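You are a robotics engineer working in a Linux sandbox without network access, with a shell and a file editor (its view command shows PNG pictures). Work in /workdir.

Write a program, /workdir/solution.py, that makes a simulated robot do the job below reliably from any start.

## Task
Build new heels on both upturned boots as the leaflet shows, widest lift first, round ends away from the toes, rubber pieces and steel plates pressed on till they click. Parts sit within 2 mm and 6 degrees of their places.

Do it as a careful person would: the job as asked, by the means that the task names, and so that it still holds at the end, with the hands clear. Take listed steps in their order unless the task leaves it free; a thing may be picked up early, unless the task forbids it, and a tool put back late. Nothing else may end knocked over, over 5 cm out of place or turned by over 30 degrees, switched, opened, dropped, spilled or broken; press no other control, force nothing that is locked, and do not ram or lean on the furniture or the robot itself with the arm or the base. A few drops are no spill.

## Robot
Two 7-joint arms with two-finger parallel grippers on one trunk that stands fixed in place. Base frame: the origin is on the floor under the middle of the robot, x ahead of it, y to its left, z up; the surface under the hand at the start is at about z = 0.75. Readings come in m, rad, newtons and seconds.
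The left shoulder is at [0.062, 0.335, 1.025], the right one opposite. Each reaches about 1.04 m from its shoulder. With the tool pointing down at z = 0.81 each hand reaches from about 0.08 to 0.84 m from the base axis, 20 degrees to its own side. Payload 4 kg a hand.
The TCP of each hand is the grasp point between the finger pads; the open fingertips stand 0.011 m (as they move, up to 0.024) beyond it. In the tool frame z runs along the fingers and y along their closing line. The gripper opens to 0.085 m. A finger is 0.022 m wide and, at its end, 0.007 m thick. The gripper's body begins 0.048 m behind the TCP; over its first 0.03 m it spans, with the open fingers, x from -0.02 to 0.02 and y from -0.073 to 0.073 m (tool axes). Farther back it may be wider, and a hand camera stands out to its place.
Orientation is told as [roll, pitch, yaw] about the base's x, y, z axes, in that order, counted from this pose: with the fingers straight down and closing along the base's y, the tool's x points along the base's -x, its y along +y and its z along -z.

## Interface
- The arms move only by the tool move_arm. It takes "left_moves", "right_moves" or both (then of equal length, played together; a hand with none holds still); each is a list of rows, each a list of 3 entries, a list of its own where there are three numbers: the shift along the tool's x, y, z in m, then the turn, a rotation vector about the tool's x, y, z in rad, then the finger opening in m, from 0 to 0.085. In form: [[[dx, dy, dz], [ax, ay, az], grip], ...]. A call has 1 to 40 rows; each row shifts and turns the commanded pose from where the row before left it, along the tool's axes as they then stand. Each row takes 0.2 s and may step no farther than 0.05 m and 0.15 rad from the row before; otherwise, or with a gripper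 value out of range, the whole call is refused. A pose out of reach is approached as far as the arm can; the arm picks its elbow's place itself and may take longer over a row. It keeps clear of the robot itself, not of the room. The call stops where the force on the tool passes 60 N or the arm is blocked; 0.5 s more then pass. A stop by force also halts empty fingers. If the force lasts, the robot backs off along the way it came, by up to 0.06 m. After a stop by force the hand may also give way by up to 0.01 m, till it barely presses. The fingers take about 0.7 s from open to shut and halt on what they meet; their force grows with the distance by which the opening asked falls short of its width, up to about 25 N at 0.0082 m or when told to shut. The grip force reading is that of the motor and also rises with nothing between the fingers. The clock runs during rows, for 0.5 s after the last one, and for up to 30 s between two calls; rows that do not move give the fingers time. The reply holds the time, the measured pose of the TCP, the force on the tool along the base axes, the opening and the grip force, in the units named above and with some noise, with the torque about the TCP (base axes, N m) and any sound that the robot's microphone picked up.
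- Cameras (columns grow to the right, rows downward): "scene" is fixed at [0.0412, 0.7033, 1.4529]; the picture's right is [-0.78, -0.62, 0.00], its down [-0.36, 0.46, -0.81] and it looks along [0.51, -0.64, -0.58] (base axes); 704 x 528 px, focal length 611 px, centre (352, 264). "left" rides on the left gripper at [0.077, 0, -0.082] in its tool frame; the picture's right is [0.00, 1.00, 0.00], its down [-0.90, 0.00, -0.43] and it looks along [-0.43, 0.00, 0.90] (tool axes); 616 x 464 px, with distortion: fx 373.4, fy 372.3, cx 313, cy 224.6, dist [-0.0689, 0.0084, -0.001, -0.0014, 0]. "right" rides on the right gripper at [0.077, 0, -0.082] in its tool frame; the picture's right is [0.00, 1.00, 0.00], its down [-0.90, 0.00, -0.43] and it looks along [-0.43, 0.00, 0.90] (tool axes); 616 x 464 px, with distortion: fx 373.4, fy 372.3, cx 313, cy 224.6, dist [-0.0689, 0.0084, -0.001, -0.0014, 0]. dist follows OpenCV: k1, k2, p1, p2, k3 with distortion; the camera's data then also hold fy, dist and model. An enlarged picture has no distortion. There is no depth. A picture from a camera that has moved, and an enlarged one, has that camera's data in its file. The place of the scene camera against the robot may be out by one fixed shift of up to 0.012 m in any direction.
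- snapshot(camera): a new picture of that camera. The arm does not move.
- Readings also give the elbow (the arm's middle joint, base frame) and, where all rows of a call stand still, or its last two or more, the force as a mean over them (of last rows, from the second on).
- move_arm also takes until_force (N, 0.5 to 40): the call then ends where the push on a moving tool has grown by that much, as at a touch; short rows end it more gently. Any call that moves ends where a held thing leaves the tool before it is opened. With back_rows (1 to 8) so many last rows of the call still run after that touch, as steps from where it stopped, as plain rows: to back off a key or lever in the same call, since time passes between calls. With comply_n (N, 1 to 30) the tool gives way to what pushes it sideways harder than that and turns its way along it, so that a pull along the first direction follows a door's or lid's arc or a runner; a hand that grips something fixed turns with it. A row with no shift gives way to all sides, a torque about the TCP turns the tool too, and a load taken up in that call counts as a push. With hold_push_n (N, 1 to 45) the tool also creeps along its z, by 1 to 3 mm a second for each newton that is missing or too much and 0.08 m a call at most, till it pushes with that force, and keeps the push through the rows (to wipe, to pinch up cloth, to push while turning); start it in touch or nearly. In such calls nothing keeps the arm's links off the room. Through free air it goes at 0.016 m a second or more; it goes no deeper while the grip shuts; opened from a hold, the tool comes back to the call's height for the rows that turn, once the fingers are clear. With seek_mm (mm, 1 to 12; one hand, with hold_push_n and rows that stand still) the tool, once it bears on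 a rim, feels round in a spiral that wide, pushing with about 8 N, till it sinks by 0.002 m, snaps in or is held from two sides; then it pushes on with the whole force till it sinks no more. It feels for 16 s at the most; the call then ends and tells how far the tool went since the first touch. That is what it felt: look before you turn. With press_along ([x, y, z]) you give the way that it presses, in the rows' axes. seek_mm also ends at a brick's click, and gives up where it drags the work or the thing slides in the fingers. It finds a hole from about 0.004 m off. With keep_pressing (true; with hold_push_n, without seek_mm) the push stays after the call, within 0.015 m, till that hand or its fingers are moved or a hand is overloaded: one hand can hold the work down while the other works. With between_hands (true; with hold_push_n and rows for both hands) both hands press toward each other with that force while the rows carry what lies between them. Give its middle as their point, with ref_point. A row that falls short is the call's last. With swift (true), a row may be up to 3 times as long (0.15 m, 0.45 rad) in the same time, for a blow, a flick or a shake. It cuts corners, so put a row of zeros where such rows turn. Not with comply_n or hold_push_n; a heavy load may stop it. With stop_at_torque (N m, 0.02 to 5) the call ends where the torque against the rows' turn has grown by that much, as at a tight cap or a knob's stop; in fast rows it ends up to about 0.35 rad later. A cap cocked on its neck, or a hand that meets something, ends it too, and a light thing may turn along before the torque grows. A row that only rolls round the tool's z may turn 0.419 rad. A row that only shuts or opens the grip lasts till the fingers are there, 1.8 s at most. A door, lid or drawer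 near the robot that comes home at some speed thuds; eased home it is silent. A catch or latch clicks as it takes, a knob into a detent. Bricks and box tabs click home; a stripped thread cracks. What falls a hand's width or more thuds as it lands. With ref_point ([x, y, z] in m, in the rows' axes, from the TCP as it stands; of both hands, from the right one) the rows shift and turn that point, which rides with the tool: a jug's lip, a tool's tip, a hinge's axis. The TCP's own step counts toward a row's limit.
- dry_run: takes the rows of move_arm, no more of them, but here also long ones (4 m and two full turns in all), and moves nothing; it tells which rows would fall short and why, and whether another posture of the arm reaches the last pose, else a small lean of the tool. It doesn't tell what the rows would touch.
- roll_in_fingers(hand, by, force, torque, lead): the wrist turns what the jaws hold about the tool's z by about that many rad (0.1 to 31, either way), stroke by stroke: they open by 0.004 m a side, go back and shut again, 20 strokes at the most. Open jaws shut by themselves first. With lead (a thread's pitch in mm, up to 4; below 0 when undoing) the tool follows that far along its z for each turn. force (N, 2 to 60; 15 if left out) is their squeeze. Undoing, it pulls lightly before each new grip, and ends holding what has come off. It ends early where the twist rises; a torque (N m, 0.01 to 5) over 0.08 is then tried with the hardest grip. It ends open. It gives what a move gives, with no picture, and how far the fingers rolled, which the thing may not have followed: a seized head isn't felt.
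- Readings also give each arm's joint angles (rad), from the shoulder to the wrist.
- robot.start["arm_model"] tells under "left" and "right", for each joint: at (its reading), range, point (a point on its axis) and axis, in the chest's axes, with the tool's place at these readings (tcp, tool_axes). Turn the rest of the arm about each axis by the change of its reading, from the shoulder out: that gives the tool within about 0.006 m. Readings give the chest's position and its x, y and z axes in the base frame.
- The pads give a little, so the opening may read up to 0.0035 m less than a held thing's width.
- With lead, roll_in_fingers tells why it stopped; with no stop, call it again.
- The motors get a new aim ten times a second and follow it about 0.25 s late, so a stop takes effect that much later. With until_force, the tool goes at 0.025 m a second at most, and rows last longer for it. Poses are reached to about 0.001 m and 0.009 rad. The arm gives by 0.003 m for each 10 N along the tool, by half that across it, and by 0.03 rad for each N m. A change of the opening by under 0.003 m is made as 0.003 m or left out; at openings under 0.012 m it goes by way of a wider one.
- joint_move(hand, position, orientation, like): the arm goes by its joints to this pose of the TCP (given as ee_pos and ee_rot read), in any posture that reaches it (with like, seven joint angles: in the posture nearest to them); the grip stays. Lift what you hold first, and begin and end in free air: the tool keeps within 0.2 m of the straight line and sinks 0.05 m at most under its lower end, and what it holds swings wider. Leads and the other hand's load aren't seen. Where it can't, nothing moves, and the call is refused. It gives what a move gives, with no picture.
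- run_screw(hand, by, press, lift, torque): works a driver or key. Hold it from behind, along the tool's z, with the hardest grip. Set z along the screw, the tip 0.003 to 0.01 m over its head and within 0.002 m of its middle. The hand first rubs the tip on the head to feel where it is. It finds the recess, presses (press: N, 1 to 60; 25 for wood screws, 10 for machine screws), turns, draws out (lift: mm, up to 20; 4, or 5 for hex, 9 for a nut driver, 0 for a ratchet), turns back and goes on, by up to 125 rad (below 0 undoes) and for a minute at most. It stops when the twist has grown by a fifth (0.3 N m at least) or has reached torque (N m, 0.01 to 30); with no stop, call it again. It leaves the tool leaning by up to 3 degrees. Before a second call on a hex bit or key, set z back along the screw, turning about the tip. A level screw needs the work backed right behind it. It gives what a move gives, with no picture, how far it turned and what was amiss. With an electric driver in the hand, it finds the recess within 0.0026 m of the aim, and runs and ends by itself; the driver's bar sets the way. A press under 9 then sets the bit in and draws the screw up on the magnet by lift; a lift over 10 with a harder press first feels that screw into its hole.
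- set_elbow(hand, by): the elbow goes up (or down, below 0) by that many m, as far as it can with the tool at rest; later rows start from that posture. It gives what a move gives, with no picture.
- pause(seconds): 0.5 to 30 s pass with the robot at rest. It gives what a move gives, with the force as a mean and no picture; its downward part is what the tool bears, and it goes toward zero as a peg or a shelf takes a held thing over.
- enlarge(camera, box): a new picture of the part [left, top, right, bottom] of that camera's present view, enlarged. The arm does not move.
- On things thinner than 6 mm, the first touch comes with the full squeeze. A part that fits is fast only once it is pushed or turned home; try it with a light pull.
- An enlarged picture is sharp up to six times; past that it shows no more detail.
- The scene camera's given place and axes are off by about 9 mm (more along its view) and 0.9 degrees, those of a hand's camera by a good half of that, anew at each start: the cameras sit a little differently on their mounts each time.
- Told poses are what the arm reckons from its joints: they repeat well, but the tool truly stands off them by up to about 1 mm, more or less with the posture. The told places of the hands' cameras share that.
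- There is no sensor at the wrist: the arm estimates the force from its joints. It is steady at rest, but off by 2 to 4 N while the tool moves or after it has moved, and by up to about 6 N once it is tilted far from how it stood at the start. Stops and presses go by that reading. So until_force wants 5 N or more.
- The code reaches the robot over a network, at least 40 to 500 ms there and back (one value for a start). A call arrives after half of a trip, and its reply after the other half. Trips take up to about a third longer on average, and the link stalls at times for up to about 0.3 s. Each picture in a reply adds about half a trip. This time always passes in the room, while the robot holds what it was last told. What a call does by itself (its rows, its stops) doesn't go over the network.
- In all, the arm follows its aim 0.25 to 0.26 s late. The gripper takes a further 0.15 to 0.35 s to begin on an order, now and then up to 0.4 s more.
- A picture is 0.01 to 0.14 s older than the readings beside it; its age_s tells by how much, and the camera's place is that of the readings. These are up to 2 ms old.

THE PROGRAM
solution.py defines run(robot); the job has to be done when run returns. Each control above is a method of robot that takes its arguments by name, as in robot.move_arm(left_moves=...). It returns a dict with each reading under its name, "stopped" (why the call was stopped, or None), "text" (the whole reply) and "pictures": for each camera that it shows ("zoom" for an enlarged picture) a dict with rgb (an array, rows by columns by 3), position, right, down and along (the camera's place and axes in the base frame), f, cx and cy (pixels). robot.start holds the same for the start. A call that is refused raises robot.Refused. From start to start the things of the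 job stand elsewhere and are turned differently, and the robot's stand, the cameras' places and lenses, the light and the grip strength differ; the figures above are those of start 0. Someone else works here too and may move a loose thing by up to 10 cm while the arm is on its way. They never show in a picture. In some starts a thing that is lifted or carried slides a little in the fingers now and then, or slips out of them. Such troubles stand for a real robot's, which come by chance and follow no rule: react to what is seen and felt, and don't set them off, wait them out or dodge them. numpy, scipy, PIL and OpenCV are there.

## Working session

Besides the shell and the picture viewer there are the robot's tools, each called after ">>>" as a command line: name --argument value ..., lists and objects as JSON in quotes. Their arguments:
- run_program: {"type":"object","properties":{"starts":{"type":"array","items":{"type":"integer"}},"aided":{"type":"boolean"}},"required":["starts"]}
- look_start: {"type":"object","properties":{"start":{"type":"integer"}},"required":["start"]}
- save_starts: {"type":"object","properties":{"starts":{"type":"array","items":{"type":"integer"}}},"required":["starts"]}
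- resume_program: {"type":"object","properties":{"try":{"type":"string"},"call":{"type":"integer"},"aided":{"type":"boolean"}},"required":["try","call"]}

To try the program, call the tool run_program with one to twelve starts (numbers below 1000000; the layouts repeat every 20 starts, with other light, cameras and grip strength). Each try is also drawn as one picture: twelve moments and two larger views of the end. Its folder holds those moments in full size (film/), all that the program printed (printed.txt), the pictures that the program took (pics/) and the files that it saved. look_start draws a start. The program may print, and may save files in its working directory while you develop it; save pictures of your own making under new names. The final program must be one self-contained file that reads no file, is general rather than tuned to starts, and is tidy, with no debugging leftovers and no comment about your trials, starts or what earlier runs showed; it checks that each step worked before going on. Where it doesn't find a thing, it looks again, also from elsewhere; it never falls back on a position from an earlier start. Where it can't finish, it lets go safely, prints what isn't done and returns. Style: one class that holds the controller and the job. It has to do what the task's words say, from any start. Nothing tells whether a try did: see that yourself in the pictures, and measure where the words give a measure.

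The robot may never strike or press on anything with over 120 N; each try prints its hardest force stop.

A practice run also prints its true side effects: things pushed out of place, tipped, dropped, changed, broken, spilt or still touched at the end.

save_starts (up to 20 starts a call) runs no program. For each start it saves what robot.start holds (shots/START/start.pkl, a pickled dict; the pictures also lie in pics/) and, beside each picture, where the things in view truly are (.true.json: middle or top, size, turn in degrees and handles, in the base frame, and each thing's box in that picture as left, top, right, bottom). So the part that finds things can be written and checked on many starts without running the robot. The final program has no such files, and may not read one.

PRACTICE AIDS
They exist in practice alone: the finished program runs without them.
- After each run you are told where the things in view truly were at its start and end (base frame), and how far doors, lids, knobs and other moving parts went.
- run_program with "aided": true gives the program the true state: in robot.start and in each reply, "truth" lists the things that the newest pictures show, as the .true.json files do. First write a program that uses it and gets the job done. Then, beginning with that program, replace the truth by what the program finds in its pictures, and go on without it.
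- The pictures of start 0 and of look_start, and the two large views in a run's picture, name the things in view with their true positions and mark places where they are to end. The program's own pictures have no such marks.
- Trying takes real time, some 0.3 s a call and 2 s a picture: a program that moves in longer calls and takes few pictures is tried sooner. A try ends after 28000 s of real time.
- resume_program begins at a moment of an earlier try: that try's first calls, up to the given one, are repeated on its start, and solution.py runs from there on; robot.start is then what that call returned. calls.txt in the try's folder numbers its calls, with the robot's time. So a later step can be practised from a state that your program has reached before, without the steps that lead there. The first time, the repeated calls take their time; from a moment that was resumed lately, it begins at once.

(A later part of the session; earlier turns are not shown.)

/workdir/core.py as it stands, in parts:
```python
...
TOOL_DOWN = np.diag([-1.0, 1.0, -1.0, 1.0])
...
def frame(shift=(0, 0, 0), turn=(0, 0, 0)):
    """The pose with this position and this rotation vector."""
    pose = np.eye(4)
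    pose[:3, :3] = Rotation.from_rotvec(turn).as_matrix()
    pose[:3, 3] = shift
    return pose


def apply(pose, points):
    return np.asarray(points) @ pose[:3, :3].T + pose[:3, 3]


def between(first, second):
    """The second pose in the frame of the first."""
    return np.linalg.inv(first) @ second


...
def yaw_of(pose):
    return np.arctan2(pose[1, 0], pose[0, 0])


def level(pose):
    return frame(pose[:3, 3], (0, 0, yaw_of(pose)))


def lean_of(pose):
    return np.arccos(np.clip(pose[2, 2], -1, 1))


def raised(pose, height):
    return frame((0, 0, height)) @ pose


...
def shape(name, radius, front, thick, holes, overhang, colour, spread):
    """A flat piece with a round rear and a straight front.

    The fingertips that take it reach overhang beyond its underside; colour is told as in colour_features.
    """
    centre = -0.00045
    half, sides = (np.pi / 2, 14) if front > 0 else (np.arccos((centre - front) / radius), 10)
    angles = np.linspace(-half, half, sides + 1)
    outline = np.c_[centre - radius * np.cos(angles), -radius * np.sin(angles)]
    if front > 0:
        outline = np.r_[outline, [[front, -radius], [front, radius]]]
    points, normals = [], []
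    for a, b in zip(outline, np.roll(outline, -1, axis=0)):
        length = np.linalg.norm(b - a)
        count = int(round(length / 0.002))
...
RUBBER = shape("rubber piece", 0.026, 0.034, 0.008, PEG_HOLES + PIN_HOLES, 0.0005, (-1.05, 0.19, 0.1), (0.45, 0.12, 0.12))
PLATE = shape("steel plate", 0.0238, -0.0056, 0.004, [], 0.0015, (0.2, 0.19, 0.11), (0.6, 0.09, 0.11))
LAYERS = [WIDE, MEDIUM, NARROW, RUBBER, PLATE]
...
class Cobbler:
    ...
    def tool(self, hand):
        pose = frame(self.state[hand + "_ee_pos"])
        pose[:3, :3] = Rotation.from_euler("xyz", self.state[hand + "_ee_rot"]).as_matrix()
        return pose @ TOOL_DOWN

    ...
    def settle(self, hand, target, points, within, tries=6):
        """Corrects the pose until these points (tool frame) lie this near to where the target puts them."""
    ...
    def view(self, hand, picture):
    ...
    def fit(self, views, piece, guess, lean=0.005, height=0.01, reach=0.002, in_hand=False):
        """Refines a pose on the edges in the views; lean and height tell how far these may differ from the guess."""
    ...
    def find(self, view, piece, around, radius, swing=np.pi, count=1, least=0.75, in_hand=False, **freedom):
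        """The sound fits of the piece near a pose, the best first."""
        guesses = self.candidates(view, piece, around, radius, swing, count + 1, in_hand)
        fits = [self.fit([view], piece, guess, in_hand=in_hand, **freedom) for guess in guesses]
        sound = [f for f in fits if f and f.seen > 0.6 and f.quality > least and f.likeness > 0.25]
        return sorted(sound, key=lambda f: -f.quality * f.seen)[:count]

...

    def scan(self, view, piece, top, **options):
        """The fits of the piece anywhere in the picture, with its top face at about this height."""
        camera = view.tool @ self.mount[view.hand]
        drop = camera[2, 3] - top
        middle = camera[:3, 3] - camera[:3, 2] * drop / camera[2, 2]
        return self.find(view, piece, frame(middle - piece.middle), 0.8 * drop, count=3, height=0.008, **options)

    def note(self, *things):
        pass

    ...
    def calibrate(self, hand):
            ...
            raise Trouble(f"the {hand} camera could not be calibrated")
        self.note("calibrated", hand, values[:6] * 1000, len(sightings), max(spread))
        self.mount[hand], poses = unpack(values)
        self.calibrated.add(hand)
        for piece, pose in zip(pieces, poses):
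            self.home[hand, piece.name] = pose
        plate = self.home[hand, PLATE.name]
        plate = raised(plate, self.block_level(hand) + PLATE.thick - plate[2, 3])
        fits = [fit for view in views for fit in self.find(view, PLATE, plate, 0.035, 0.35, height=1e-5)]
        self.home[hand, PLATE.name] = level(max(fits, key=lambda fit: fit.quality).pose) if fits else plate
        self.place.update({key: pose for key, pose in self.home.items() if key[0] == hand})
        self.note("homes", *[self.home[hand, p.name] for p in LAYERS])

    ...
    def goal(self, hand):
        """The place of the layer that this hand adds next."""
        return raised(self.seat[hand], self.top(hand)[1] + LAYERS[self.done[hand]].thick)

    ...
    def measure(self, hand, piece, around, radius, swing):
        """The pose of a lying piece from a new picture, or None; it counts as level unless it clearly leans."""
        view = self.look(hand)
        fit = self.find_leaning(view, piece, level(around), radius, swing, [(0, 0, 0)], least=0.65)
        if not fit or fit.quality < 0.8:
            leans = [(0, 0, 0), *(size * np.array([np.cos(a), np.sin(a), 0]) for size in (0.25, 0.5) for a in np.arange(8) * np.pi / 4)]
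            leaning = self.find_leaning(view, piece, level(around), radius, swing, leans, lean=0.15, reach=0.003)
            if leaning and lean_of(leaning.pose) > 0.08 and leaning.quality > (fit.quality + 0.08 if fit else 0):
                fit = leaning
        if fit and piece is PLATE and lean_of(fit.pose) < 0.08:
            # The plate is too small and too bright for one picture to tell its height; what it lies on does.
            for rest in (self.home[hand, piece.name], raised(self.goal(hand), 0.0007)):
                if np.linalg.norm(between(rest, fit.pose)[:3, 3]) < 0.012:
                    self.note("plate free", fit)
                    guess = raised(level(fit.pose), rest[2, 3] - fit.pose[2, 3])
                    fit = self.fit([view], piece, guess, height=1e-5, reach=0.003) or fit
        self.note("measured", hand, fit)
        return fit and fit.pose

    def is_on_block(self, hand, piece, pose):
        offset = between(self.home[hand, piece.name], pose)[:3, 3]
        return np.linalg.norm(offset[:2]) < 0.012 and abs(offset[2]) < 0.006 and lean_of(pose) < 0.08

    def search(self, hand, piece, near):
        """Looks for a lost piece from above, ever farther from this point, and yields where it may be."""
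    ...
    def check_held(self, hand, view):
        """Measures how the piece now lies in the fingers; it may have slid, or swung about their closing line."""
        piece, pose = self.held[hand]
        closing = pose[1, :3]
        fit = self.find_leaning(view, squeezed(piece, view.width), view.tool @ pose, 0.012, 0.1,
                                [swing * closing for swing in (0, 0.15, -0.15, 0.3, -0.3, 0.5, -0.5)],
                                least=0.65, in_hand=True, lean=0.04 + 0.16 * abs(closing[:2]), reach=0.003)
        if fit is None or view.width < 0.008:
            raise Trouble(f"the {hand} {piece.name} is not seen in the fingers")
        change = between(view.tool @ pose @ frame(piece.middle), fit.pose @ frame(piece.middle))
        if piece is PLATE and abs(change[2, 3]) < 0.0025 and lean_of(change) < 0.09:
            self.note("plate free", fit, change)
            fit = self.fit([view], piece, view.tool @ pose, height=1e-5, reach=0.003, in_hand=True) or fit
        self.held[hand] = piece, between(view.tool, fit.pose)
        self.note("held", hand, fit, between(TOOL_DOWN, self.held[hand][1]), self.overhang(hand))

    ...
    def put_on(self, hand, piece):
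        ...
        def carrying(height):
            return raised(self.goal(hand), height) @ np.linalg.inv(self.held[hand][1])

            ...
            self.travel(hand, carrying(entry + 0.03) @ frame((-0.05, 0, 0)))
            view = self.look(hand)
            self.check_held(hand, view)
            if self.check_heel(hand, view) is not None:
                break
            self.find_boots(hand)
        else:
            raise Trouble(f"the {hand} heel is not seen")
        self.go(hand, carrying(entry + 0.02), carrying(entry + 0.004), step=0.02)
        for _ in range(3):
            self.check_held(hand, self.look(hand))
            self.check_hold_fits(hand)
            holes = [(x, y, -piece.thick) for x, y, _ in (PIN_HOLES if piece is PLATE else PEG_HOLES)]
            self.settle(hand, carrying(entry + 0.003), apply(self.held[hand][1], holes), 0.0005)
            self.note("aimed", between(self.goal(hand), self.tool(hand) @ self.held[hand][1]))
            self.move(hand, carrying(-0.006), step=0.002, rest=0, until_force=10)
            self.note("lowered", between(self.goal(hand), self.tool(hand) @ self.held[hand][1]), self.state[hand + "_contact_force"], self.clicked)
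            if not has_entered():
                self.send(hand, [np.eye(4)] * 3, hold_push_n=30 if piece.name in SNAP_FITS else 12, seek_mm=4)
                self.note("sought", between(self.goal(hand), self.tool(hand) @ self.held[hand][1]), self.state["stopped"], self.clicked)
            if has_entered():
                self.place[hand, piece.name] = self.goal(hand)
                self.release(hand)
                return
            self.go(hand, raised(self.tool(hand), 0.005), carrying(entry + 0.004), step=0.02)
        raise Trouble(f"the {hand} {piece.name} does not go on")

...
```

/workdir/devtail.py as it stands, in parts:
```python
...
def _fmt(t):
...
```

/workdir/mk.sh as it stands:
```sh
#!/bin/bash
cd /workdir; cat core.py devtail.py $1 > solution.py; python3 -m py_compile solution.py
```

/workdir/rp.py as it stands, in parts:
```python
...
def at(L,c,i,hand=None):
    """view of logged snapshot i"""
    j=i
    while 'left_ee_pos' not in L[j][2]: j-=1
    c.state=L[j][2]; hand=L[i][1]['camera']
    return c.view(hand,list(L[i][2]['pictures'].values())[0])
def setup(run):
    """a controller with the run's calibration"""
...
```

```bash
cd /workdir && cat > t.py <<'EOF'
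exec(open('rp.py').read())
for run,ids,hold in (('12.0',(278,281,317,322),(-0.0005,0.0147,-0.0193)),('11.0',(277,280,283,288),(-0.0005,0.0147,-0.0194)),('11.1',(288,291,294),(-0.0002,0.0153,-0.0190))):
  L,c=setup(run)
  hold=TOOL_DOWN@frame(hold,(0,0,np.pi/2))
  for lim in (0,0.012,0.015):
    k=abs(PLATE.points[:,1])>lim
    p=SimpleNamespace(**{**vars(PLATE),'points':PLATE.points[k],'normals':PLATE.normals[k],'is_rim':PLATE.is_rim[k]})
    for i in ids:
        v=at(L,c,i); o=[]
        for kw in (dict(lean=(0.2,0.04)),dict(),dict(height=1e-5)):
            f=c.fit([v],p,v.tool@hold,reach=0.003,in_hand=True,**kw)
            o+=['q%.2f'%f.quality,_fmt(between(TOOL_DOWN,between(v.tool,f.pose)))]
        print(run,lim,i,*o)
EOF
python3 t.py
```

```text
12.0 0 278 q0.90 <0.7 14.5 -20.5 | -3.5 -0.2 90.1> q0.79 <0.5 14.4 -19.3 | -0.0 0.0 90.5> q0.81 <0.4 14.4 -19.3 | -0.0 0.0 90.5>
12.0 0 281 q0.79 <0.5 14.5 -20.3 | -3.4 -0.0 89.8> q0.73 <-2.5 14.2 -16.6 | 0.0 0.0 90.2> q0.56 <-0.5 14.1 -19.3 | -0.1 0.0 89.4>
12.0 0 317 q0.81 <0.8 14.5 -20.7 | -3.3 -0.2 90.0> q0.79 <-2.0 14.2 -17.2 | 0.0 -0.0 90.3> q0.60 <-0.7 14.2 -19.3 | 0.0 -0.0 89.9>
12.0 0 322 q0.85 <0.9 14.5 -20.8 | -3.0 0.1 90.1> q0.79 <-1.8 14.2 -17.4 | 0.0 -0.0 90.3> q0.69 <-0.3 14.1 -19.3 | -0.1 -0.0 89.6>
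12.0 0.012 278 q0.97 <-1.6 14.3 -17.7 | -1.0 -0.2 90.5> q0.97 <-2.4 14.2 -16.6 | -0.0 -0.0 90.6> q0.97 <0.5 14.4 -19.3 | -0.0 0.0 90.5>
12.0 0.012 281 q1.00 <-2.4 14.2 -16.8 | -0.2 0.3 90.3> q1.00 <-2.6 14.2 -16.5 | -0.0 0.0 90.3> q0.70 <-0.9 14.4 -19.3 | -0.0 -0.0 90.3>
12.0 0.012 317 q0.97 <-2.8 14.2 -16.2 | 0.7 0.0 90.5> q0.97 <-2.2 14.2 -16.9 | 0.0 -0.0 90.5> q0.73 <-0.8 14.4 -19.3 | -0.0 -0.0 90.4>
12.0 0.012 322 q1.00 <-2.4 14.2 -16.6 | 0.5 -0.2 90.5> q1.00 <-2.0 14.3 -17.2 | 0.0 -0.0 90.5> q0.70 <-0.5 14.3 -19.3 | -0.0 -0.0 90.3>
12.0 0.015 278 q0.95 <-1.7 14.3 -17.5 | -1.0 -0.2 90.5> q0.95 <-2.6 14.2 -16.4 | -0.0 -0.0 90.6> q0.73 <-0.9 14.4 -19.3 | -0.0 -0.0 90.6>
12.0 0.015 281 q1.00 <-2.6 14.2 -16.5 | -0.0 0.2 90.4> q1.00 <-2.7 14.2 -16.4 | -0.0 0.0 90.4> q0.68 <-0.9 14.5 -19.3 | -0.0 -0.0 90.3>
12.0 0.015 317 q1.00 <-2.6 14.2 -16.5 | 0.4 0.0 90.6> q1.00 <-2.2 14.2 -17.0 | 0.0 -0.0 90.5> q0.68 <-0.8 14.5 -19.3 | -0.0 -0.0 90.5>
12.0 0.015 322 q1.00 <-2.4 14.2 -16.6 | 0.5 -0.1 90.6> q1.00 <-2.0 14.3 -17.2 | 0.0 -0.0 90.5> q0.68 <-0.6 14.4 -19.3 | -0.0 -0.0 90.5>
11.0 0 277 q0.85 <1.4 14.5 -21.3 | -3.5 -0.2 90.1> q0.73 <-0.6 14.3 -19.3 | -0.0 -0.0 90.4> q0.73 <-0.6 14.3 -19.4 | -0.0 -0.0 90.4>
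11.0 0 280 q0.87 <-0.5 14.3 -19.0 | -1.4 0.1 90.1> q0.81 <-1.8 14.2 -17.5 | -0.0 -0.0 90.3> q0.69 <-0.2 14.1 -19.4 | -0.1 -0.0 89.5>
11.0 0 283 q0.85 <1.1 14.5 -21.0 | -3.1 0.3 90.0> q0.81 <-1.8 14.2 -17.5 | 0.0 -0.0 90.2> q0.65 <-0.3 14.1 -19.4 | -0.1 -0.0 89.5>
11.0 0 288 q0.87 <1.3 14.5 -21.2 | -3.5 0.2 90.0> q0.85 <-1.9 14.2 -17.3 | 0.0 -0.0 90.2> q0.62 <-0.3 14.1 -19.4 | -0.1 -0.0 89.5>
11.0 0.012 277 q0.83 <-2.1 14.2 -16.9 | 0.2 -0.1 90.6> q0.83 <-2.0 14.2 -17.1 | 0.0 -0.0 90.5> q0.83 <-0.5 14.4 -19.4 | -0.0 -0.0 90.5>
11.0 0.012 280 q1.00 <-2.3 14.2 -16.8 | 0.4 -0.2 90.4> q1.00 <-2.0 14.3 -17.2 | 0.0 -0.0 90.4> q0.87 <-0.3 14.3 -19.4 | -0.1 -0.0 90.1>
11.0 0.012 283 q1.00 <-2.8 14.2 -16.2 | 0.9 -0.4 90.5> q0.97 <-2.0 14.2 -17.2 | 0.0 -0.0 90.4> q0.67 <-0.4 14.4 -19.4 | -0.0 -0.0 90.2>
11.0 0.012 288 q1.00 <-2.6 14.2 -16.3 | 0.6 -0.5 90.5> q0.97 <-2.1 14.2 -17.0 | 0.0 -0.0 90.4> q0.70 <-0.6 14.4 -19.4 | -0.0 -0.0 90.3>
11.0 0.015 277 q0.86 <-2.3 14.2 -16.8 | 0.2 -0.1 90.7> q0.86 <-2.0 14.2 -17.1 | 0.0 -0.0 90.6> q0.77 <-0.6 14.4 -19.4 | -0.0 -0.0 90.6>
11.0 0.015 280 q1.00 <-2.6 14.2 -16.4 | 0.7 -0.1 90.5> q1.00 <-2.0 14.3 -17.2 | 0.0 -0.0 90.4> q0.68 <-0.5 14.5 -19.4 | -0.0 -0.0 90.4>
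11.0 0.015 283 q1.00 <-2.8 14.2 -16.2 | 0.9 -0.2 90.5> q0.95 <-1.9 14.3 -17.2 | 0.0 -0.0 90.5> q0.68 <-0.4 14.5 -19.4 | -0.0 -0.0 90.4>
11.0 0.015 288 q1.00 <-2.5 14.2 -16.5 | 0.5 -0.3 90.5> q1.00 <-2.1 14.2 -17.1 | 0.0 -0.0 90.5> q0.68 <-0.6 14.5 -19.4 | -0.0 -0.0 90.4>
11.1 0 288 q0.79 <1.8 15.4 -21.7 | -2.8 0.6 90.2> q0.71 <-0.7 15.1 -18.3 | 0.0 -0.0 90.4> q0.73 <-0.2 15.1 -19.0 | -0.0 -0.0 90.2>
11.1 0 291 q0.85 <1.9 15.3 -21.1 | -0.7 -0.0 90.3> q0.87 <1.5 15.3 -20.4 | -0.0 0.0 90.4> q0.83 <0.4 15.3 -19.0 | 0.1 0.0 90.4>
11.1 0 294 q0.85 <2.1 15.3 -21.3 | -0.7 -0.4 90.2> q0.83 <1.6 15.3 -20.7 | -0.0 -0.0 90.3> q0.75 <0.4 15.3 -19.0 | 0.0 0.0 90.4>
11.1 0.012 288 q0.77 <0.0 15.2 -19.2 | -0.5 0.3 90.4> q0.97 <-0.9 15.1 -18.1 | 0.0 -0.0 90.4> q0.93 <-0.2 15.1 -19.0 | -0.0 -0.0 90.3>
11.1 0.012 291 q0.97 <0.8 15.2 -19.5 | 0.8 0.2 90.4> q0.97 <1.3 15.3 -20.3 | 0.0 0.0 90.4> q0.90 <0.4 15.3 -19.0 | 0.1 0.0 90.4>
11.1 0.012 294 q0.93 <0.7 15.2 -19.4 | 0.9 0.2 90.4> q0.93 <1.4 15.3 -20.3 | 0.0 0.0 90.3> q0.87 <0.5 15.3 -19.0 | 0.1 0.0 90.4>
11.1 0.015 288 q1.00 <-1.8 15.1 -16.7 | 1.2 -0.3 90.6> q1.00 <-0.8 15.2 -18.1 | 0.0 -0.0 90.5> q1.00 <-0.2 15.1 -19.0 | -0.0 -0.0 90.4>
11.1 0.015 291 q1.00 <0.3 15.2 -18.8 | 1.3 0.1 90.5> q1.00 <1.3 15.3 -20.2 | 0.0 0.0 90.4> q0.91 <0.4 15.3 -19.0 | 0.1 0.0 90.4>
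11.1 0.015 294 q1.00 <0.3 15.2 -18.8 | 1.3 0.1 90.4> q1.00 <1.4 15.3 -20.3 | 0.0 0.0 90.3> q0.91 <0.5 15.3 -19.0 | 0.1 0.0 90.4>
```

```bash
cd /workdir && python3 - <<'EOF'
s=open('core.py').read()
def rep(a,b):
    global s
    assert s.count(a)==1,(a,s.count(a))
    s=s.replace(a,b)
rep('0.0242, -0.00565, 0.004','0.0238, -0.0056, 0.004')
rep('    centre = -0.00045 if front > 0 else -0.0001\n','    centre = -0.00045\n')
rep('''    def scan(self, view''','''    def laid_on(self, view, fit, rest):
        """The fitted pose, slid along the line of sight into the plane of the pose rest.

        The plate is too small and too bright for a picture to tell its distance; what it rests on has to.
        """
        eye = between(rest, view.tool @ self.mount[view.hand])[:3, 3]
        local = between(rest, fit.pose)
        ray = apply(local, fit.piece.middle) - eye
        return rest @ frame(eye - ray * eye[2] / ray[2], (0, 0, yaw_of(local))) @ frame(-fit.piece.middle)

    def scan(self, view''')
a=s.index('        if fit and piece is PLATE and lean_of(fit.pose) < 0.08:'); b=s.index('    def is_on_block')
s=s[:a]+'''        self.note("measured", hand, fit)
        if fit and piece is PLATE and lean_of(fit.pose) < 0.08:
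            for rest in (self.home[hand, piece.name], raised(self.goal(hand), 0.0007)):
                if np.linalg.norm(between(rest, fit.pose)[:3, 3]) < 0.012:
                    return self.laid_on(view, fit, rest)
        return fit and fit.pose

'''+s[b:]
a=s.index('        if piece is PLATE and abs(change[2, 3])'); b=s.index('        self.held[hand] = piece, between(view.tool, fit.pose)')
s=s[:a]+'''        if piece is PLATE and abs(change[2, 3]) < 0.0055 and lean_of(change) < 0.12:
            self.note("plate free", fit, change)
            fit.pose = self.laid_on(view, fit, view.tool @ pose)
'''+s[b:]
rep('''        fits = [fit for view in views for fit in self.find(view, PLATE, plate, 0.035, 0.35, height=1e-5)]
        self.home[hand, PLATE.name] = level(max(fits, key=lambda fit: fit.quality).pose) if fits else plate
''','''        fits = [(fit.quality, self.laid_on(view, fit, plate)) for view in views for fit in self.find(view, PLATE, plate, 0.035, 0.35)]
        self.home[hand, PLATE.name] = max(fits, key=lambda pair: pair[0])[1] if fits else plate
''')
rep("carrying(entry + 0.02), carrying(entry + 0.004), step=0.02)","carrying(entry + 0.02), carrying(entry + 0.005), step=0.02)")
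rep("self.settle(hand, carrying(entry + 0.003),","self.settle(hand, carrying(entry + 0.005),")
rep("raised(self.tool(hand), 0.005), carrying(entry + 0.004)","raised(self.tool(hand), 0.005), carrying(entry + 0.005)")
open('core.py','w').write(s)
EOF
./mk.sh; python3 t.py | grep -v free
```

```text
[0.01865    0.04647225] [-0.014925  0.        0.      ]
#0 held left steel plate q0.97 s1.00 c0.86 <560.8 247.2 802.2 | 0.1 -0.0 0.6> <0.4 14.6 -19.3 | 0.0 0.0 90.4> 0.0011
#0 held left steel plate q0.97 s1.00 c0.95 <467.2 26.2 989.4 | -0.2 -0.1 0.5> <0.5 14.5 -19.3 | 0.0 0.0 90.3> 0.0011
#0 held left steel plate q0.97 s1.00 c0.97 <466.5 78.9 960.7 | 0.1 0.6 0.8> <-0.1 14.1 -19.3 | 0.0 0.0 90.6> 0.0011
#0 held left steel plate q1.00 s1.00 c0.98 <465.5 77.1 954.3 | -0.0 -0.7 0.2> <-0.1 14.2 -19.3 | 0.0 0.0 90.5> 0.0011
#0 held left steel plate q0.93 s1.00 c0.87 <559.8 246.8 802.1 | 0.0 0.0 0.5> <0.5 14.6 -19.4 | 0.0 0.0 90.5> 0.0010
#0 held left steel plate q0.97 s1.00 c0.97 <466.5 28.2 987.8 | 1.3 0.2 0.4> <0.6 14.5 -19.4 | 0.0 0.0 90.4> 0.0010
#0 held left steel plate q1.00 s1.00 c0.99 <465.0 79.7 962.7 | 0.9 -0.1 0.8> <-0.0 14.1 -19.4 | 0.0 0.0 90.5> 0.0010
#0 held left steel plate q1.00 s1.00 c0.99 <464.6 79.9 962.9 | 1.0 -0.5 0.3> <-0.0 14.1 -19.4 | 0.0 0.0 90.5> 0.0010
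#0 held left steel plate q0.93 s1.00 c0.78 <661.7 247.2 802.9 | 0.1 0.1 -0.3> <-0.1 15.0 -19.0 | 0.0 0.0 90.5> 0.0014
#0 held left steel plate q0.97 s1.00 c0.93 <566.9 27.4 989.0 | 0.2 0.2 0.4> <0.4 15.2 -19.0 | 0.0 0.0 90.4> 0.0014
#0 held left steel plate q0.93 s1.00 c0.93 <566.4 80.2 965.1 | 1.6 -0.0 0.8> <0.0 14.9 -19.0 | 0.0 0.0 90.5> 0.0014
#0 measured left steel plate q0.96 s1.00 c1.00 <560.8 248.6 774.4 | 0.0 -0.0 0.3>
#0 measured left steel plate q0.96 s1.00 c0.91 <560.5 248.4 773.6 | -0.0 -0.0 0.5>
#0 measured left steel plate q0.98 s1.00 c0.99 <465.5 79.3 957.1 | 0.0 -0.0 0.1>
#0 measured left steel plate q0.98 s1.00 c0.99 <465.5 78.4 956.4 | 0.0 0.0 0.2>
```

>>> run_program --starts '[1,2,3,4,5,6,7,8,9,10]' --aided true

```text
start 1: the program ran to its end; ended at 566 s after 331 calls; force stops 0; side effects: none; picture: runs/013_start1/film.png
truly, at the start (base frame, m): wide heel lift middle [0.448, 0.2, 0.772], turned -84.0 degrees; medium heel lift middle [0.449, 0.295, 0.772], turned -90.0 degrees; narrow heel lift middle [0.55, 0.2, 0.772], turned -96.0 degrees; wide heel lift middle [0.448, -0.17, 0.772], turned -96.0 degrees; medium heel lift middle [0.449, -0.265, 0.772], turned -90.0 degrees; narrow heel lift middle [0.549, -0.17, 0.772], turned -84.0 degrees; rubber top piece middle [0.55, 0.295, 0.773], turned -90.0 degrees; steel heel plate middle [0.646, 0.247, 0.768], turned -90.0 degrees; rubber top piece middle [0.55, -0.265, 0.773], turned -90.0 degrees; steel heel plate middle [0.646, -0.217, 0.768], turned -90.0 degrees; boot last stand middle [0.662, 0.015, 0.853], turned -90.0 degrees; heeling board middle [0.595, 0.015, 0.759], turned -90.0 degrees
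truly, at the end (base frame, m): wide heel lift middle [0.568, 0.076, 0.926], turned -90.0 degrees; medium heel lift middle [0.569, 0.077, 0.932], turned -90.0 degrees; narrow heel lift middle [0.57, 0.077, 0.938], turned -90.0 degrees; wide heel lift middle [0.569, -0.047, 0.926], turned -90.0 degrees; medium heel lift middle [0.569, -0.047, 0.932], turned -90.0 degrees; narrow heel lift middle [0.57, -0.047, 0.938], turned -90.0 degrees; rubber top piece middle [0.57, 0.077, 0.945], turned -90.0 degrees; steel heel plate middle [0.551, 0.077, 0.949], turned -90.0 degrees; rubber top piece middle [0.57, -0.047, 0.945], turned -90.0 degrees; steel heel plate middle [0.551, -0.047, 0.949], turned -90.0 degrees; yellow duster middle [0.499, 0.479, 0.767], its own corners [[0.406, 0.513, 0.751], [0.409, 0.43, 0.759], [0.59, 0.477, 0.751], [0.509, 0.584, 0.751]], 28% lying open; beige rag middle [0.542, -0.469, 0.767], its own corners [[0.553, -0.475, 0.753], [0.625, -0.516, 0.753], [0.474, -0.572, 0.757], [0.47, -0.429, 0.753]], 38% lying open; black polish lid middle [0.71, 0.41, 0.764], turned -80.0 degrees; black-bristled shoe brush middle [0.681, -0.431, 0.768], turned -108.0 degrees; black polish tin middle [0.71, 0.41, 0.758], turned -80.0 degrees; boot last stand middle [0.662, 0.015, 0.853], turned -90.0 degrees
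Both heels are built.

start 2: the program ran to its end; ended at 496 s after 362 calls; force stops 0; side effects: none; picture: runs/013_start2/film.png
truly, at the start (base frame, m): wide heel lift middle [0.348, 0.3, 0.772], turned -84.0 degrees; medium heel lift middle [0.349, 0.395, 0.772], turned -90.0 degrees; narrow heel lift middle [0.45, 0.3, 0.772], turned -96.0 degrees; wide heel lift middle [0.348, -0.07, 0.772], turned -96.0 degrees; medium heel lift middle [0.349, -0.165, 0.772], turned -90.0 degrees; narrow heel lift middle [0.449, -0.07, 0.772], turned -84.0 degrees; rubber top piece middle [0.45, 0.395, 0.773], turned -90.0 degrees; steel heel plate middle [0.546, 0.347, 0.768], turned -90.0 degrees; rubber top piece middle [0.45, -0.165, 0.773], turned -90.0 degrees; steel heel plate middle [0.546, -0.117, 0.768], turned -90.0 degrees; boot last stand middle [0.562, 0.115, 0.853], turned -90.0 degrees; heeling board middle [0.495, 0.115, 0.759], turned -90.0 degrees; yellow duster middle [0.399, 0.579, 0.767], its own corners [[0.306, 0.613, 0.751], [0.309, 0.53, 0.759], [0.49, 0.577, 0.751], [0.409, 0.684, 0.751]], 28% lying open
truly, at the end (base frame, m): wide heel lift middle [0.468, 0.177, 0.926], turned -91.0 degrees; medium heel lift middle [0.469, 0.177, 0.932], turned -90.0 degrees; narrow heel lift middle [0.47, 0.177, 0.938], turned -89.0 degrees; wide heel lift middle [0.468, 0.054, 0.926], turned -91.0 degrees; medium heel lift middle [0.469, 0.054, 0.932], turned -91.0 degrees; narrow heel lift middle [0.469, 0.054, 0.938], turned -91.0 degrees; rubber top piece middle [0.47, 0.177, 0.945], turned -89.0 degrees; steel heel plate middle [0.451, 0.177, 0.949], turned -89.0 degrees; rubber top piece middle [0.47, 0.053, 0.945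], turned -90.0 degrees; steel heel plate middle [0.451, 0.053, 0.949], turned -89.0 degrees; yellow duster middle [0.399, 0.579, 0.767], its own corners [[0.306, 0.613, 0.751], [0.309, 0.53, 0.759], [0.49, 0.577, 0.751], [0.409, 0.684, 0.751]], 28% lying open; beige rag middle [0.442, -0.369, 0.767], its own corners [[0.453, -0.375, 0.753], [0.525, -0.416, 0.753], [0.374, -0.472, 0.757], [0.37, -0.329, 0.753]], 38% lying open; black-bristled shoe brush middle [0.581, -0.331, 0.768], turned -108.0 degrees; black polish lid middle [0.61, 0.51, 0.764], turned -80.0 degrees; boot last stand middle [0.562, 0.115, 0.853], turned -90.0 degrees; heeling board middle [0.495, 0.115, 0.759], turned -90.0 degrees
Trying again: the right hand was stopped on its way: stopped in row 9 (right hand): the held thing left the tool; the commanded pose is now the measured one.
Both heels are built.

start 3: the program ran to its end; ended at 492 s after 327 calls; force stops 0; side effects: none; picture: runs/013_start3/film.png
truly, at the start (base frame, m): wide heel lift middle [0.448, 0.15, 0.772], turned -84.0 degrees; medium heel lift middle [0.449, 0.245, 0.772], turned -90.0 degrees; narrow heel lift middle [0.55, 0.15, 0.772], turned -96.0 degrees; wide heel lift middle [0.448, -0.22, 0.772], turned -96.0 degrees; medium heel lift middle [0.449, -0.315, 0.772], turned -90.0 degrees; narrow heel lift middle [0.549, -0.22, 0.772], turned -84.0 degrees; rubber top piece middle [0.55, 0.245, 0.773], turned -90.0 degrees; steel heel plate middle [0.646, 0.197, 0.768], turned -90.0 degrees; rubber top piece middle [0.55, -0.315, 0.773], turned -90.0 degrees; steel heel plate middle [0.646, -0.267, 0.768], turned -90.0 degrees; boot last stand middle [0.662, -0.035, 0.853], turned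 -90.0 degrees
truly, at the end (base frame, m): wide heel lift middle [0.568, 0.027, 0.926], turned -90.0 degrees; medium heel lift middle [0.569, 0.027, 0.932], turned -90.0 degrees; narrow heel lift middle [0.57, 0.027, 0.938], turned -89.0 degrees; wide heel lift middle [0.568, -0.097, 0.926], turned -90.0 degrees; medium heel lift middle [0.569, -0.097, 0.932], turned -90.0 degrees; narrow heel lift middle [0.57, -0.097, 0.938], turned -90.0 degrees; rubber top piece middle [0.57, 0.027, 0.945], turned -90.0 degrees; steel heel plate middle [0.551, 0.027, 0.949], turned -90.0 degrees; rubber top piece middle [0.57, -0.097, 0.945], turned -90.0 degrees; steel heel plate middle [0.551, -0.097, 0.949], turned -91.0 degrees; yellow duster middle [0.498, 0.429, 0.767], its own corners [[0.406, 0.463, 0.751], [0.409, 0.38, 0.759], [0.59, 0.427, 0.751], [0.509, 0.534, 0.751]], 28% lying open; beige rag middle [0.542, -0.519, 0.767], its own corners [[0.553, -0.525, 0.753], [0.625, -0.566, 0.753], [0.474, -0.622, 0.757], [0.47, -0.479, 0.753]], 38% lying open; black-bristled shoe brush middle [0.681, -0.481, 0.768], turned -108.0 degrees; boot last stand middle [0.662, -0.035, 0.853], turned -90.0 degrees; heeling board middle [0.595, -0.035, 0.759], turned -90.0 degrees
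Both heels are built.

start 4: the program ran to its end; ended at 623 s after 401 calls; force stops 0; side effects: none; picture: runs/013_start4/film.png
truly, at the start (base frame, m): wide heel lift middle [0.348, 0.25, 0.772], turned -84.0 degrees; medium heel lift middle [0.349, 0.345, 0.772], turned -90.0 degrees; narrow heel lift middle [0.45, 0.25, 0.772], turned -96.0 degrees; wide heel lift middle [0.348, -0.12, 0.772], turned -96.0 degrees; medium heel lift middle [0.349, -0.215, 0.772], turned -90.0 degrees; narrow heel lift middle [0.449, -0.12, 0.772], turned -84.0 degrees; rubber top piece middle [0.45, 0.345, 0.773], turned -90.0 degrees; steel heel plate middle [0.546, 0.297, 0.768], turned -90.0 degrees; rubber top piece middle [0.45, -0.215, 0.773], turned -90.0 degrees; steel heel plate middle [0.546, -0.167, 0.768], turned -90.0 degrees; boot last stand middle [0.562, 0.065, 0.853], turned -90.0 degrees; black polish lid middle [0.61, 0.46, 0.764], turned -80.0 degrees; yellow duster middle [0.399, 0.529, 0.767], its own corners [[0.306, 0.563, 0.751], [0.309, 0.48, 0.759], [0.49, 0.527, 0.751], [0.409, 0.634, 0.751]], 28% lying open; heeling board middle [0.495, 0.065, 0.759], turned -90.0 degrees; canvas white lid middle [0.6, 0.56, 0.764], turned -105.0 degrees; canvas white tin middle [0.6, 0.56, 0.758], turned -105.0 degrees
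truly, at the end (base frame, m): wide heel lift middle [0.468, 0.127, 0.926], turned -90.0 degrees; medium heel lift middle [0.469, 0.127, 0.932], turned -90.0 degrees; narrow heel lift middle [0.47, 0.127, 0.938], turned -90.0 degrees; wide heel lift middle [0.468, 0.003, 0.926], turned -90.0 degrees; medium heel lift middle [0.469, 0.003, 0.932], turned -90.0 degrees; narrow heel lift middle [0.47, 0.003, 0.938], turned -91.0 degrees; rubber top piece middle [0.47, 0.127, 0.945], turned -90.0 degrees; steel heel plate middle [0.451, 0.127, 0.949], turned -89.0 degrees; rubber top piece middle [0.47, 0.003, 0.945], turned -90.0 degrees; yellow duster middle [0.399, 0.529, 0.767], its own corners [[0.306, 0.563, 0.751], [0.309, 0.48, 0.759], [0.49, 0.527, 0.751], [0.409, 0.634, 0.751]], 28% lying open; beige rag middle [0.442, -0.419, 0.767], its own corners [[0.453, -0.425, 0.753], [0.525, -0.466, 0.753], [0.374, -0.522, 0.757], [0.37, -0.379, 0.753]], 38% lying open; black-bristled shoe brush middle [0.581, -0.381, 0.768], turned -108.0 degrees; black polish lid middle [0.61, 0.46, 0.764], turned -80.0 degrees; boot last stand middle [0.562, 0.065, 0.853], turned -90.0 degrees; canvas white lid middle [0.6, 0.56, 0.764], turned -105.0 degrees; heeling board middle [0.495, 0.065, 0.759], turned -90.0 degrees
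Trying again: the right narrow lift does not sit on the heel.
Trying again: the right steel plate lies badly in the fingers.
Trying again: the right steel plate lies badly in the fingers.
Both heels are built.

start 5: the program ran to its end; ended at 867 s after 469 calls; force stops 0; side effects: none; picture: runs/013_start5/film.png
truly, at the start (base frame, m): wide heel lift middle [0.448, 0.2, 0.772], turned -84.0 degrees; medium heel lift middle [0.449, 0.295, 0.772], turned -90.0 degrees; narrow heel lift middle [0.55, 0.2, 0.772], turned -96.0 degrees; wide heel lift middle [0.448, -0.17, 0.772], turned -96.0 degrees; medium heel lift middle [0.449, -0.265, 0.772], turned -90.0 degrees; narrow heel lift middle [0.549, -0.17, 0.772], turned -84.0 degrees; rubber top piece middle [0.55, 0.295, 0.773], turned -90.0 degrees; steel heel plate middle [0.646, 0.247, 0.768], turned -90.0 degrees; rubber top piece middle [0.55, -0.265, 0.773], turned -90.0 degrees; steel heel plate middle [0.646, -0.217, 0.768], turned -90.0 degrees; boot last stand middle [0.662, 0.015, 0.853], turned -90.0 degrees; heeling board middle [0.595, 0.015, 0.759], turned -90.0 degrees
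truly, at the end (base frame, m): wide heel lift middle [0.568, 0.077, 0.926], turned -90.0 degrees; medium heel lift middle [0.569, 0.077, 0.932], turned -90.0 degrees; narrow heel lift middle [0.57, 0.077, 0.938], turned -90.0 degrees; wide heel lift middle [0.568, -0.047, 0.926], turned -90.0 degrees; medium heel lift middle [0.569, -0.047, 0.932], turned -90.0 degrees; narrow heel lift middle [0.57, -0.047, 0.938], turned -90.0 degrees; rubber top piece middle [0.57, 0.077, 0.945], turned -91.0 degrees; steel heel plate middle [0.646, 0.247, 0.768], turned -90.0 degrees; rubber top piece middle [0.57, -0.047, 0.945], turned -90.0 degrees; yellow duster middle [0.499, 0.479, 0.767], its own corners [[0.406, 0.513, 0.751], [0.409, 0.43, 0.759], [0.59, 0.477, 0.751], [0.509, 0.584, 0.751]], 28% lying open; boot last stand middle [0.662, 0.015, 0.853], turned -90.0 degrees; heeling board middle [0.595, 0.015, 0.759], turned -90.0 degrees; black polish lid middle [0.71, 0.41, 0.764], turned -80.0 degrees; beige rag middle [0.542, -0.469, 0.767], its own corners [[0.553, -0.475, 0.753], [0.625, -0.516, 0.753], [0.474, -0.572, 0.757], [0.47, -0.429, 0.753]], 38% lying open; black-bristled shoe brush middle [0.681, -0.431, 0.768], turned -108.0 degrees
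Trying again: the left hand did not reach its aim.
Trying again: the left hand did not reach its aim.
Trying again: the left steel plate is no longer between the fingers.
Trying again: the left hand did not reach its aim.
Trying again: the left hand did not reach its aim.
Trying again: the left hand did not reach its aim.
Trying again: the left hand did not reach its aim.
Trying again: the left hand did not reach its aim.
Stopped: the left steel plate could not be fitted.
Not done on the left boot: steel plate
Not done on the right boot: steel plate

start 6: the program ran to its end; ended at 525 s after 335 calls; force stops 0; side effects: none; picture: runs/013_start6/film.png
truly, at the start (base frame, m): wide heel lift middle [0.448, 0.2, 0.772], turned -84.0 degrees; medium heel lift middle [0.449, 0.295, 0.772], turned -90.0 degrees; narrow heel lift middle [0.55, 0.2, 0.772], turned -96.0 degrees; wide heel lift middle [0.448, -0.17, 0.772], turned -96.0 degrees; medium heel lift middle [0.449, -0.265, 0.772], turned -90.0 degrees; narrow heel lift middle [0.549, -0.17, 0.772], turned -84.0 degrees; rubber top piece middle [0.55, 0.295, 0.773], turned -90.0 degrees; steel heel plate middle [0.646, 0.247, 0.768], turned -90.0 degrees; rubber top piece middle [0.55, -0.265, 0.773], turned -90.0 degrees; steel heel plate middle [0.646, -0.217, 0.768], turned -90.0 degrees; boot last stand middle [0.662, 0.015, 0.853], turned -90.0 degrees; yellow duster middle [0.499, 0.479, 0.767], its own corners [[0.406, 0.513, 0.751], [0.409, 0.43, 0.759], [0.59, 0.477, 0.751], [0.509, 0.584, 0.751]], 28% lying open; heeling board middle [0.595, 0.015, 0.759], turned -90.0 degrees
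truly, at the end (base frame, m): wide heel lift middle [0.568, 0.077, 0.926], turned -90.0 degrees; medium heel lift middle [0.569, 0.077, 0.932], turned -90.0 degrees; narrow heel lift middle [0.57, 0.077, 0.938], turned -90.0 degrees; wide heel lift middle [0.569, -0.047, 0.926], turned -90.0 degrees; medium heel lift middle [0.569, -0.047, 0.932], turned -90.0 degrees; narrow heel lift middle [0.569, -0.047, 0.938], turned -90.0 degrees; rubber top piece middle [0.57, 0.077, 0.945], turned -90.0 degrees; steel heel plate middle [0.551, 0.077, 0.949], turned -90.0 degrees; rubber top piece middle [0.57, -0.047, 0.945], turned -90.0 degrees; steel heel plate middle [0.551, -0.047, 0.949], turned -90.0 degrees; yellow duster middle [0.499, 0.479, 0.767], its own corners [[0.406, 0.513, 0.751], [0.409, 0.43, 0.759], [0.59, 0.477, 0.751], [0.509, 0.584, 0.751]], 28% lying open; beige rag middle [0.542, -0.469, 0.767], its own corners [[0.553, -0.475, 0.753], [0.625, -0.516, 0.753], [0.474, -0.572, 0.757], [0.47, -0.429, 0.753]], 38% lying open; black polish lid middle [0.71, 0.41, 0.764], turned -80.0 degrees; black-bristled shoe brush middle [0.681, -0.431, 0.768], turned -108.0 degrees; black polish tin middle [0.71, 0.41, 0.758], turned -80.0 degrees; boot last stand middle [0.662, 0.015, 0.853], turned -90.0 degrees
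Both heels are built.

start 7: the program ran to its end; ended at 510 s after 360 calls; force stops 0; side effects: none; picture: runs/013_start7/film.png
truly, at the start (base frame, m): wide heel lift middle [0.298, 0.2, 0.772], turned -84.0 degrees; medium heel lift middle [0.299, 0.295, 0.772], turned -90.0 degrees; narrow heel lift middle [0.4, 0.2, 0.772], turned -96.0 degrees; wide heel lift middle [0.298, -0.17, 0.772], turned -96.0 degrees; medium heel lift middle [0.299, -0.265, 0.772], turned -90.0 degrees; narrow heel lift middle [0.399, -0.17, 0.772], turned -84.0 degrees; rubber top piece middle [0.4, 0.295, 0.773], turned -90.0 degrees; steel heel plate middle [0.496, 0.247, 0.768], turned -90.0 degrees; rubber top piece middle [0.4, -0.265, 0.773], turned -90.0 degrees; steel heel plate middle [0.496, -0.217, 0.768], turned -90.0 degrees; boot last stand middle [0.512, 0.015, 0.853], turned -90.0 degrees; heeling board middle [0.445, 0.015, 0.759], turned -90.0 degrees
truly, at the end (base frame, m): wide heel lift middle [0.419, 0.077, 0.926], turned -90.0 degrees; medium heel lift middle [0.419, 0.077, 0.932], turned -90.0 degrees; narrow heel lift middle [0.42, 0.077, 0.938], turned -90.0 degrees; wide heel lift middle [0.418, -0.047, 0.926], turned -90.0 degrees; medium heel lift middle [0.419, -0.047, 0.932], turned -90.0 degrees; narrow heel lift middle [0.42, -0.047, 0.938], turned -90.0 degrees; rubber top piece middle [0.42, 0.077, 0.945], turned -89.0 degrees; steel heel plate middle [0.401, 0.077, 0.949], turned -90.0 degrees; rubber top piece middle [0.42, -0.047, 0.945], turned -90.0 degrees; steel heel plate middle [0.401, -0.047, 0.949], turned -90.0 degrees; yellow duster middle [0.349, 0.479, 0.767], its own corners [[0.256,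 0.513, 0.751], [0.259, 0.43, 0.759], [0.44, 0.477, 0.751], [0.359, 0.584, 0.751]], 28% lying open; beige rag middle [0.392, -0.469, 0.767], its own corners [[0.403, -0.475, 0.753], [0.475, -0.516, 0.753], [0.324, -0.572, 0.757], [0.32, -0.429, 0.753]], 38% lying open; black-bristled shoe brush middle [0.531, -0.431, 0.768], turned -108.0 degrees; black polish lid middle [0.56, 0.41, 0.764], turned -80.0 degrees; boot last stand middle [0.512, 0.015, 0.853], turned -90.0 degrees; canvas white lid middle [0.55, 0.51, 0.764], turned -105.0 degrees
Both heels are built.

start 8: the program ran to its end; ended at 667 s after 432 calls; force stops 0; side effects: hl plate0 is still touched; picture: runs/013_start8/film.png
truly, at the start (base frame, m): wide heel lift middle [0.448, 0.2, 0.772], turned -84.0 degrees; medium heel lift middle [0.449, 0.295, 0.772], turned -90.0 degrees; narrow heel lift middle [0.55, 0.2, 0.772], turned -96.0 degrees; wide heel lift middle [0.448, -0.17, 0.772], turned -96.0 degrees; medium heel lift middle [0.449, -0.265, 0.772], turned -90.0 degrees; narrow heel lift middle [0.549, -0.17, 0.772], turned -84.0 degrees; rubber top piece middle [0.55, 0.295, 0.773], turned -90.0 degrees; steel heel plate middle [0.646, 0.247, 0.768], turned -90.0 degrees; rubber top piece middle [0.55, -0.265, 0.773], turned -90.0 degrees; steel heel plate middle [0.646, -0.217, 0.768], turned -90.0 degrees; boot last stand middle [0.662, 0.015, 0.853], turned -90.0 degrees; heeling board middle [0.595, 0.015, 0.759], turned -90.0 degrees
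truly, at the end (base frame, m): wide heel lift middle [0.568, 0.077, 0.926], turned -90.0 degrees; medium heel lift middle [0.569, 0.077, 0.932], turned -91.0 degrees; narrow heel lift middle [0.57, 0.077, 0.938], turned -91.0 degrees; wide heel lift middle [0.568, -0.047, 0.926], turned -90.0 degrees; medium heel lift middle [0.569, -0.047, 0.932], turned -90.0 degrees; narrow heel lift middle [0.57, -0.047, 0.938], turned -90.0 degrees; rubber top piece middle [0.57, 0.077, 0.945], turned -90.0 degrees; steel heel plate middle [0.534, 0.317, 1.023], turned 90.0 degrees; rubber top piece middle [0.57, -0.047, 0.945], turned -90.0 degrees; yellow duster middle [0.499, 0.479, 0.767], its own corners [[0.406, 0.513, 0.751], [0.409, 0.43, 0.759], [0.59, 0.477, 0.751], [0.509, 0.584, 0.751]], 28% lying open; beige rag middle [0.542, -0.469, 0.767], its own corners [[0.553, -0.475, 0.753], [0.625, -0.516, 0.753], [0.474, -0.572, 0.757], [0.47, -0.429, 0.753]], 38% lying open; black polish lid middle [0.71, 0.41, 0.764], turned -80.0 degrees; black-bristled shoe brush middle [0.681, -0.431, 0.768], turned -108.0 degrees; black polish tin middle [0.71, 0.41, 0.758], turned -80.0 degrees; boot last stand middle [0.662, 0.015, 0.853], turned -90.0 degrees; canvas white lid middle [0.7, 0.51, 0.764], turned -105.0 degrees
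Trying again: the left steel plate does not sit on the heel.
Trying again: the fingers did not close well on the left steel plate.
Trying again: the left hand did not reach its aim.
Trying again: the left hand did not reach its aim.
Trying again: the left steel plate is no longer between the fingers.
Trying again: the left steel plate is no longer between the fingers.
Trying again: the left steel plate is no longer between the fingers.
Trying again: the left hand did not reach its aim.
Stopped: the left steel plate could not be fitted.
Not done on the left boot: steel plate
Not done on the right boot: steel plate

start 9: the program ran to its end; ended at 467 s after 344 calls; force stops 0; side effects: none; picture: runs/013_start9/film.png
truly, at the start (base frame, m): wide heel lift middle [0.398, 0.3, 0.772], turned -84.0 degrees; medium heel lift middle [0.399, 0.395, 0.772], turned -90.0 degrees; narrow heel lift middle [0.5, 0.3, 0.772], turned -96.0 degrees; wide heel lift middle [0.398, -0.07, 0.772], turned -96.0 degrees; medium heel lift middle [0.399, -0.165, 0.772], turned -90.0 degrees; narrow heel lift middle [0.499, -0.07, 0.772], turned -84.0 degrees; rubber top piece middle [0.5, 0.395, 0.773], turned -90.0 degrees; steel heel plate middle [0.596, 0.347, 0.768], turned -90.0 degrees; rubber top piece middle [0.5, -0.165, 0.773], turned -90.0 degrees; steel heel plate middle [0.596, -0.117, 0.768], turned -90.0 degrees; boot last stand middle [0.612, 0.115, 0.853], turned -90.0 degrees; yellow duster middle [0.449, 0.579, 0.767], its own corners [[0.356, 0.613, 0.751], [0.359, 0.53, 0.759], [0.54, 0.577, 0.751], [0.459, 0.684, 0.751]], 28% lying open; black polish lid middle [0.66, 0.51, 0.764], turned -80.0 degrees; black polish tin middle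 [0.66, 0.51, 0.758], turned -80.0 degrees; heeling board middle [0.545, 0.115, 0.759], turned -90.0 degrees; canvas white lid middle [0.65, 0.61, 0.764], turned -105.0 degrees
truly, at the end (base frame, m): wide heel lift middle [0.518, 0.177, 0.926], turned -90.0 degrees; medium heel lift middle [0.519, 0.177, 0.932], turned -90.0 degrees; narrow heel lift middle [0.52, 0.177, 0.938], turned -90.0 degrees; wide heel lift middle [0.518, 0.053, 0.926], turned -90.0 degrees; medium heel lift middle [0.519, 0.053, 0.932], turned -90.0 degrees; narrow heel lift middle [0.519, 0.053, 0.938], turned -89.0 degrees; rubber top piece middle [0.52, 0.177, 0.945], turned -90.0 degrees; steel heel plate middle [0.501, 0.177, 0.949], turned -90.0 degrees; rubber top piece middle [0.52, 0.053, 0.945], turned -90.0 degrees; steel heel plate middle [0.501, 0.053, 0.949], turned -90.0 degrees; yellow duster middle [0.449, 0.579, 0.767], its own corners [[0.356, 0.613, 0.751], [0.359, 0.53, 0.759], [0.54, 0.577, 0.751], [0.459, 0.684, 0.751]], 28% lying open; beige rag middle [0.492, -0.369, 0.767], its own corners [[0.503, -0.375, 0.753], [0.575, -0.416, 0.753], [0.424, -0.472, 0.757], [0.42, -0.329, 0.753]], 38% lying open; black-bristled shoe brush middle [0.631, -0.331, 0.768], turned -108.0 degrees; black polish lid middle [0.66, 0.51, 0.764], turned -80.0 degrees; boot last stand middle [0.612, 0.115, 0.853], turned -90.0 degrees; canvas white lid middle [0.65, 0.61, 0.764], turned -105.0 degrees
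Both heels are built.

start 10: the program ran to its end; ended at 377 s after 226 calls; force stops 0; side effects: none; picture: runs/013_start10/film.png
truly, at the start (base frame, m): wide heel lift middle [0.348, 0.3, 0.772], turned -84.0 degrees; medium heel lift middle [0.349, 0.395, 0.772], turned -90.0 degrees; narrow heel lift middle [0.45, 0.3, 0.772], turned -96.0 degrees; wide heel lift middle [0.348, -0.07, 0.772], turned -96.0 degrees; medium heel lift middle [0.349, -0.165, 0.772], turned -90.0 degrees; narrow heel lift middle [0.449, -0.07, 0.772], turned -84.0 degrees; rubber top piece middle [0.45, 0.395, 0.773], turned -90.0 degrees; steel heel plate middle [0.546, 0.347, 0.768], turned -90.0 degrees; rubber top piece middle [0.45, -0.165, 0.773], turned -90.0 degrees; steel heel plate middle [0.546, -0.117, 0.768], turned -90.0 degrees; boot last stand middle [0.562, 0.115, 0.853], turned -90.0 degrees; heeling board middle [0.495, 0.115, 0.759], turned -90.0 degrees
truly, at the end (base frame, m): wide heel lift middle [0.468, 0.177, 0.926], turned -90.0 degrees; medium heel lift middle [0.349, 0.395, 0.772], turned -90.0 degrees; narrow heel lift middle [0.45, 0.3, 0.772], turned -96.0 degrees; wide heel lift middle [0.348, -0.067, 0.772], turned -95.0 degrees; medium heel lift middle [0.349, -0.165, 0.772], turned -90.0 degrees; narrow heel lift middle [0.449, -0.07, 0.772], turned -84.0 degrees; rubber top piece middle [0.45, 0.395, 0.773], turned -90.0 degrees; steel heel plate middle [0.546, 0.347, 0.768], turned -90.0 degrees; rubber top piece middle [0.45, -0.165, 0.773], turned -90.0 degrees; yellow duster middle [0.399, 0.579, 0.767], its own corners [[0.306, 0.613, 0.751], [0.309, 0.53, 0.759], [0.49, 0.577, 0.751], [0.409,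 0.684, 0.751]], 28% lying open; beige rag middle [0.442, -0.369, 0.767], its own corners [[0.453, -0.375, 0.753], [0.525, -0.416, 0.753], [0.374, -0.472, 0.757], [0.37, -0.329, 0.753]], 38% lying open; black-bristled shoe brush middle [0.581, -0.331, 0.768], turned -108.0 degrees; black polish lid middle [0.61, 0.51, 0.764], turned -80.0 degrees; black polish tin middle [0.61, 0.51, 0.758], turned -80.0 degrees; boot last stand middle [0.562, 0.115, 0.853], turned -90.0 degrees; canvas white lid middle [0.6, 0.61, 0.764], turned -105.0 degrees
Trying again: the right hand did not reach its aim.
Trying again: the right hand did not reach its aim.
Trying again: the right hand did not reach its aim.
Trying again: the right hand did not reach its aim.
Trying again: the right hand did not reach its aim.
Trying again: the right hand did not reach its aim.
Trying again: the right hand did not reach its aim.
Trying again: the right hand did not reach its aim.
Stopped: the right wide lift could not be fitted.
Not done on the left boot: medium lift, narrow lift, rubber piece, steel plate
Not done on the right boot: wide lift, medium lift, narrow lift, rubber piece, steel plate
```

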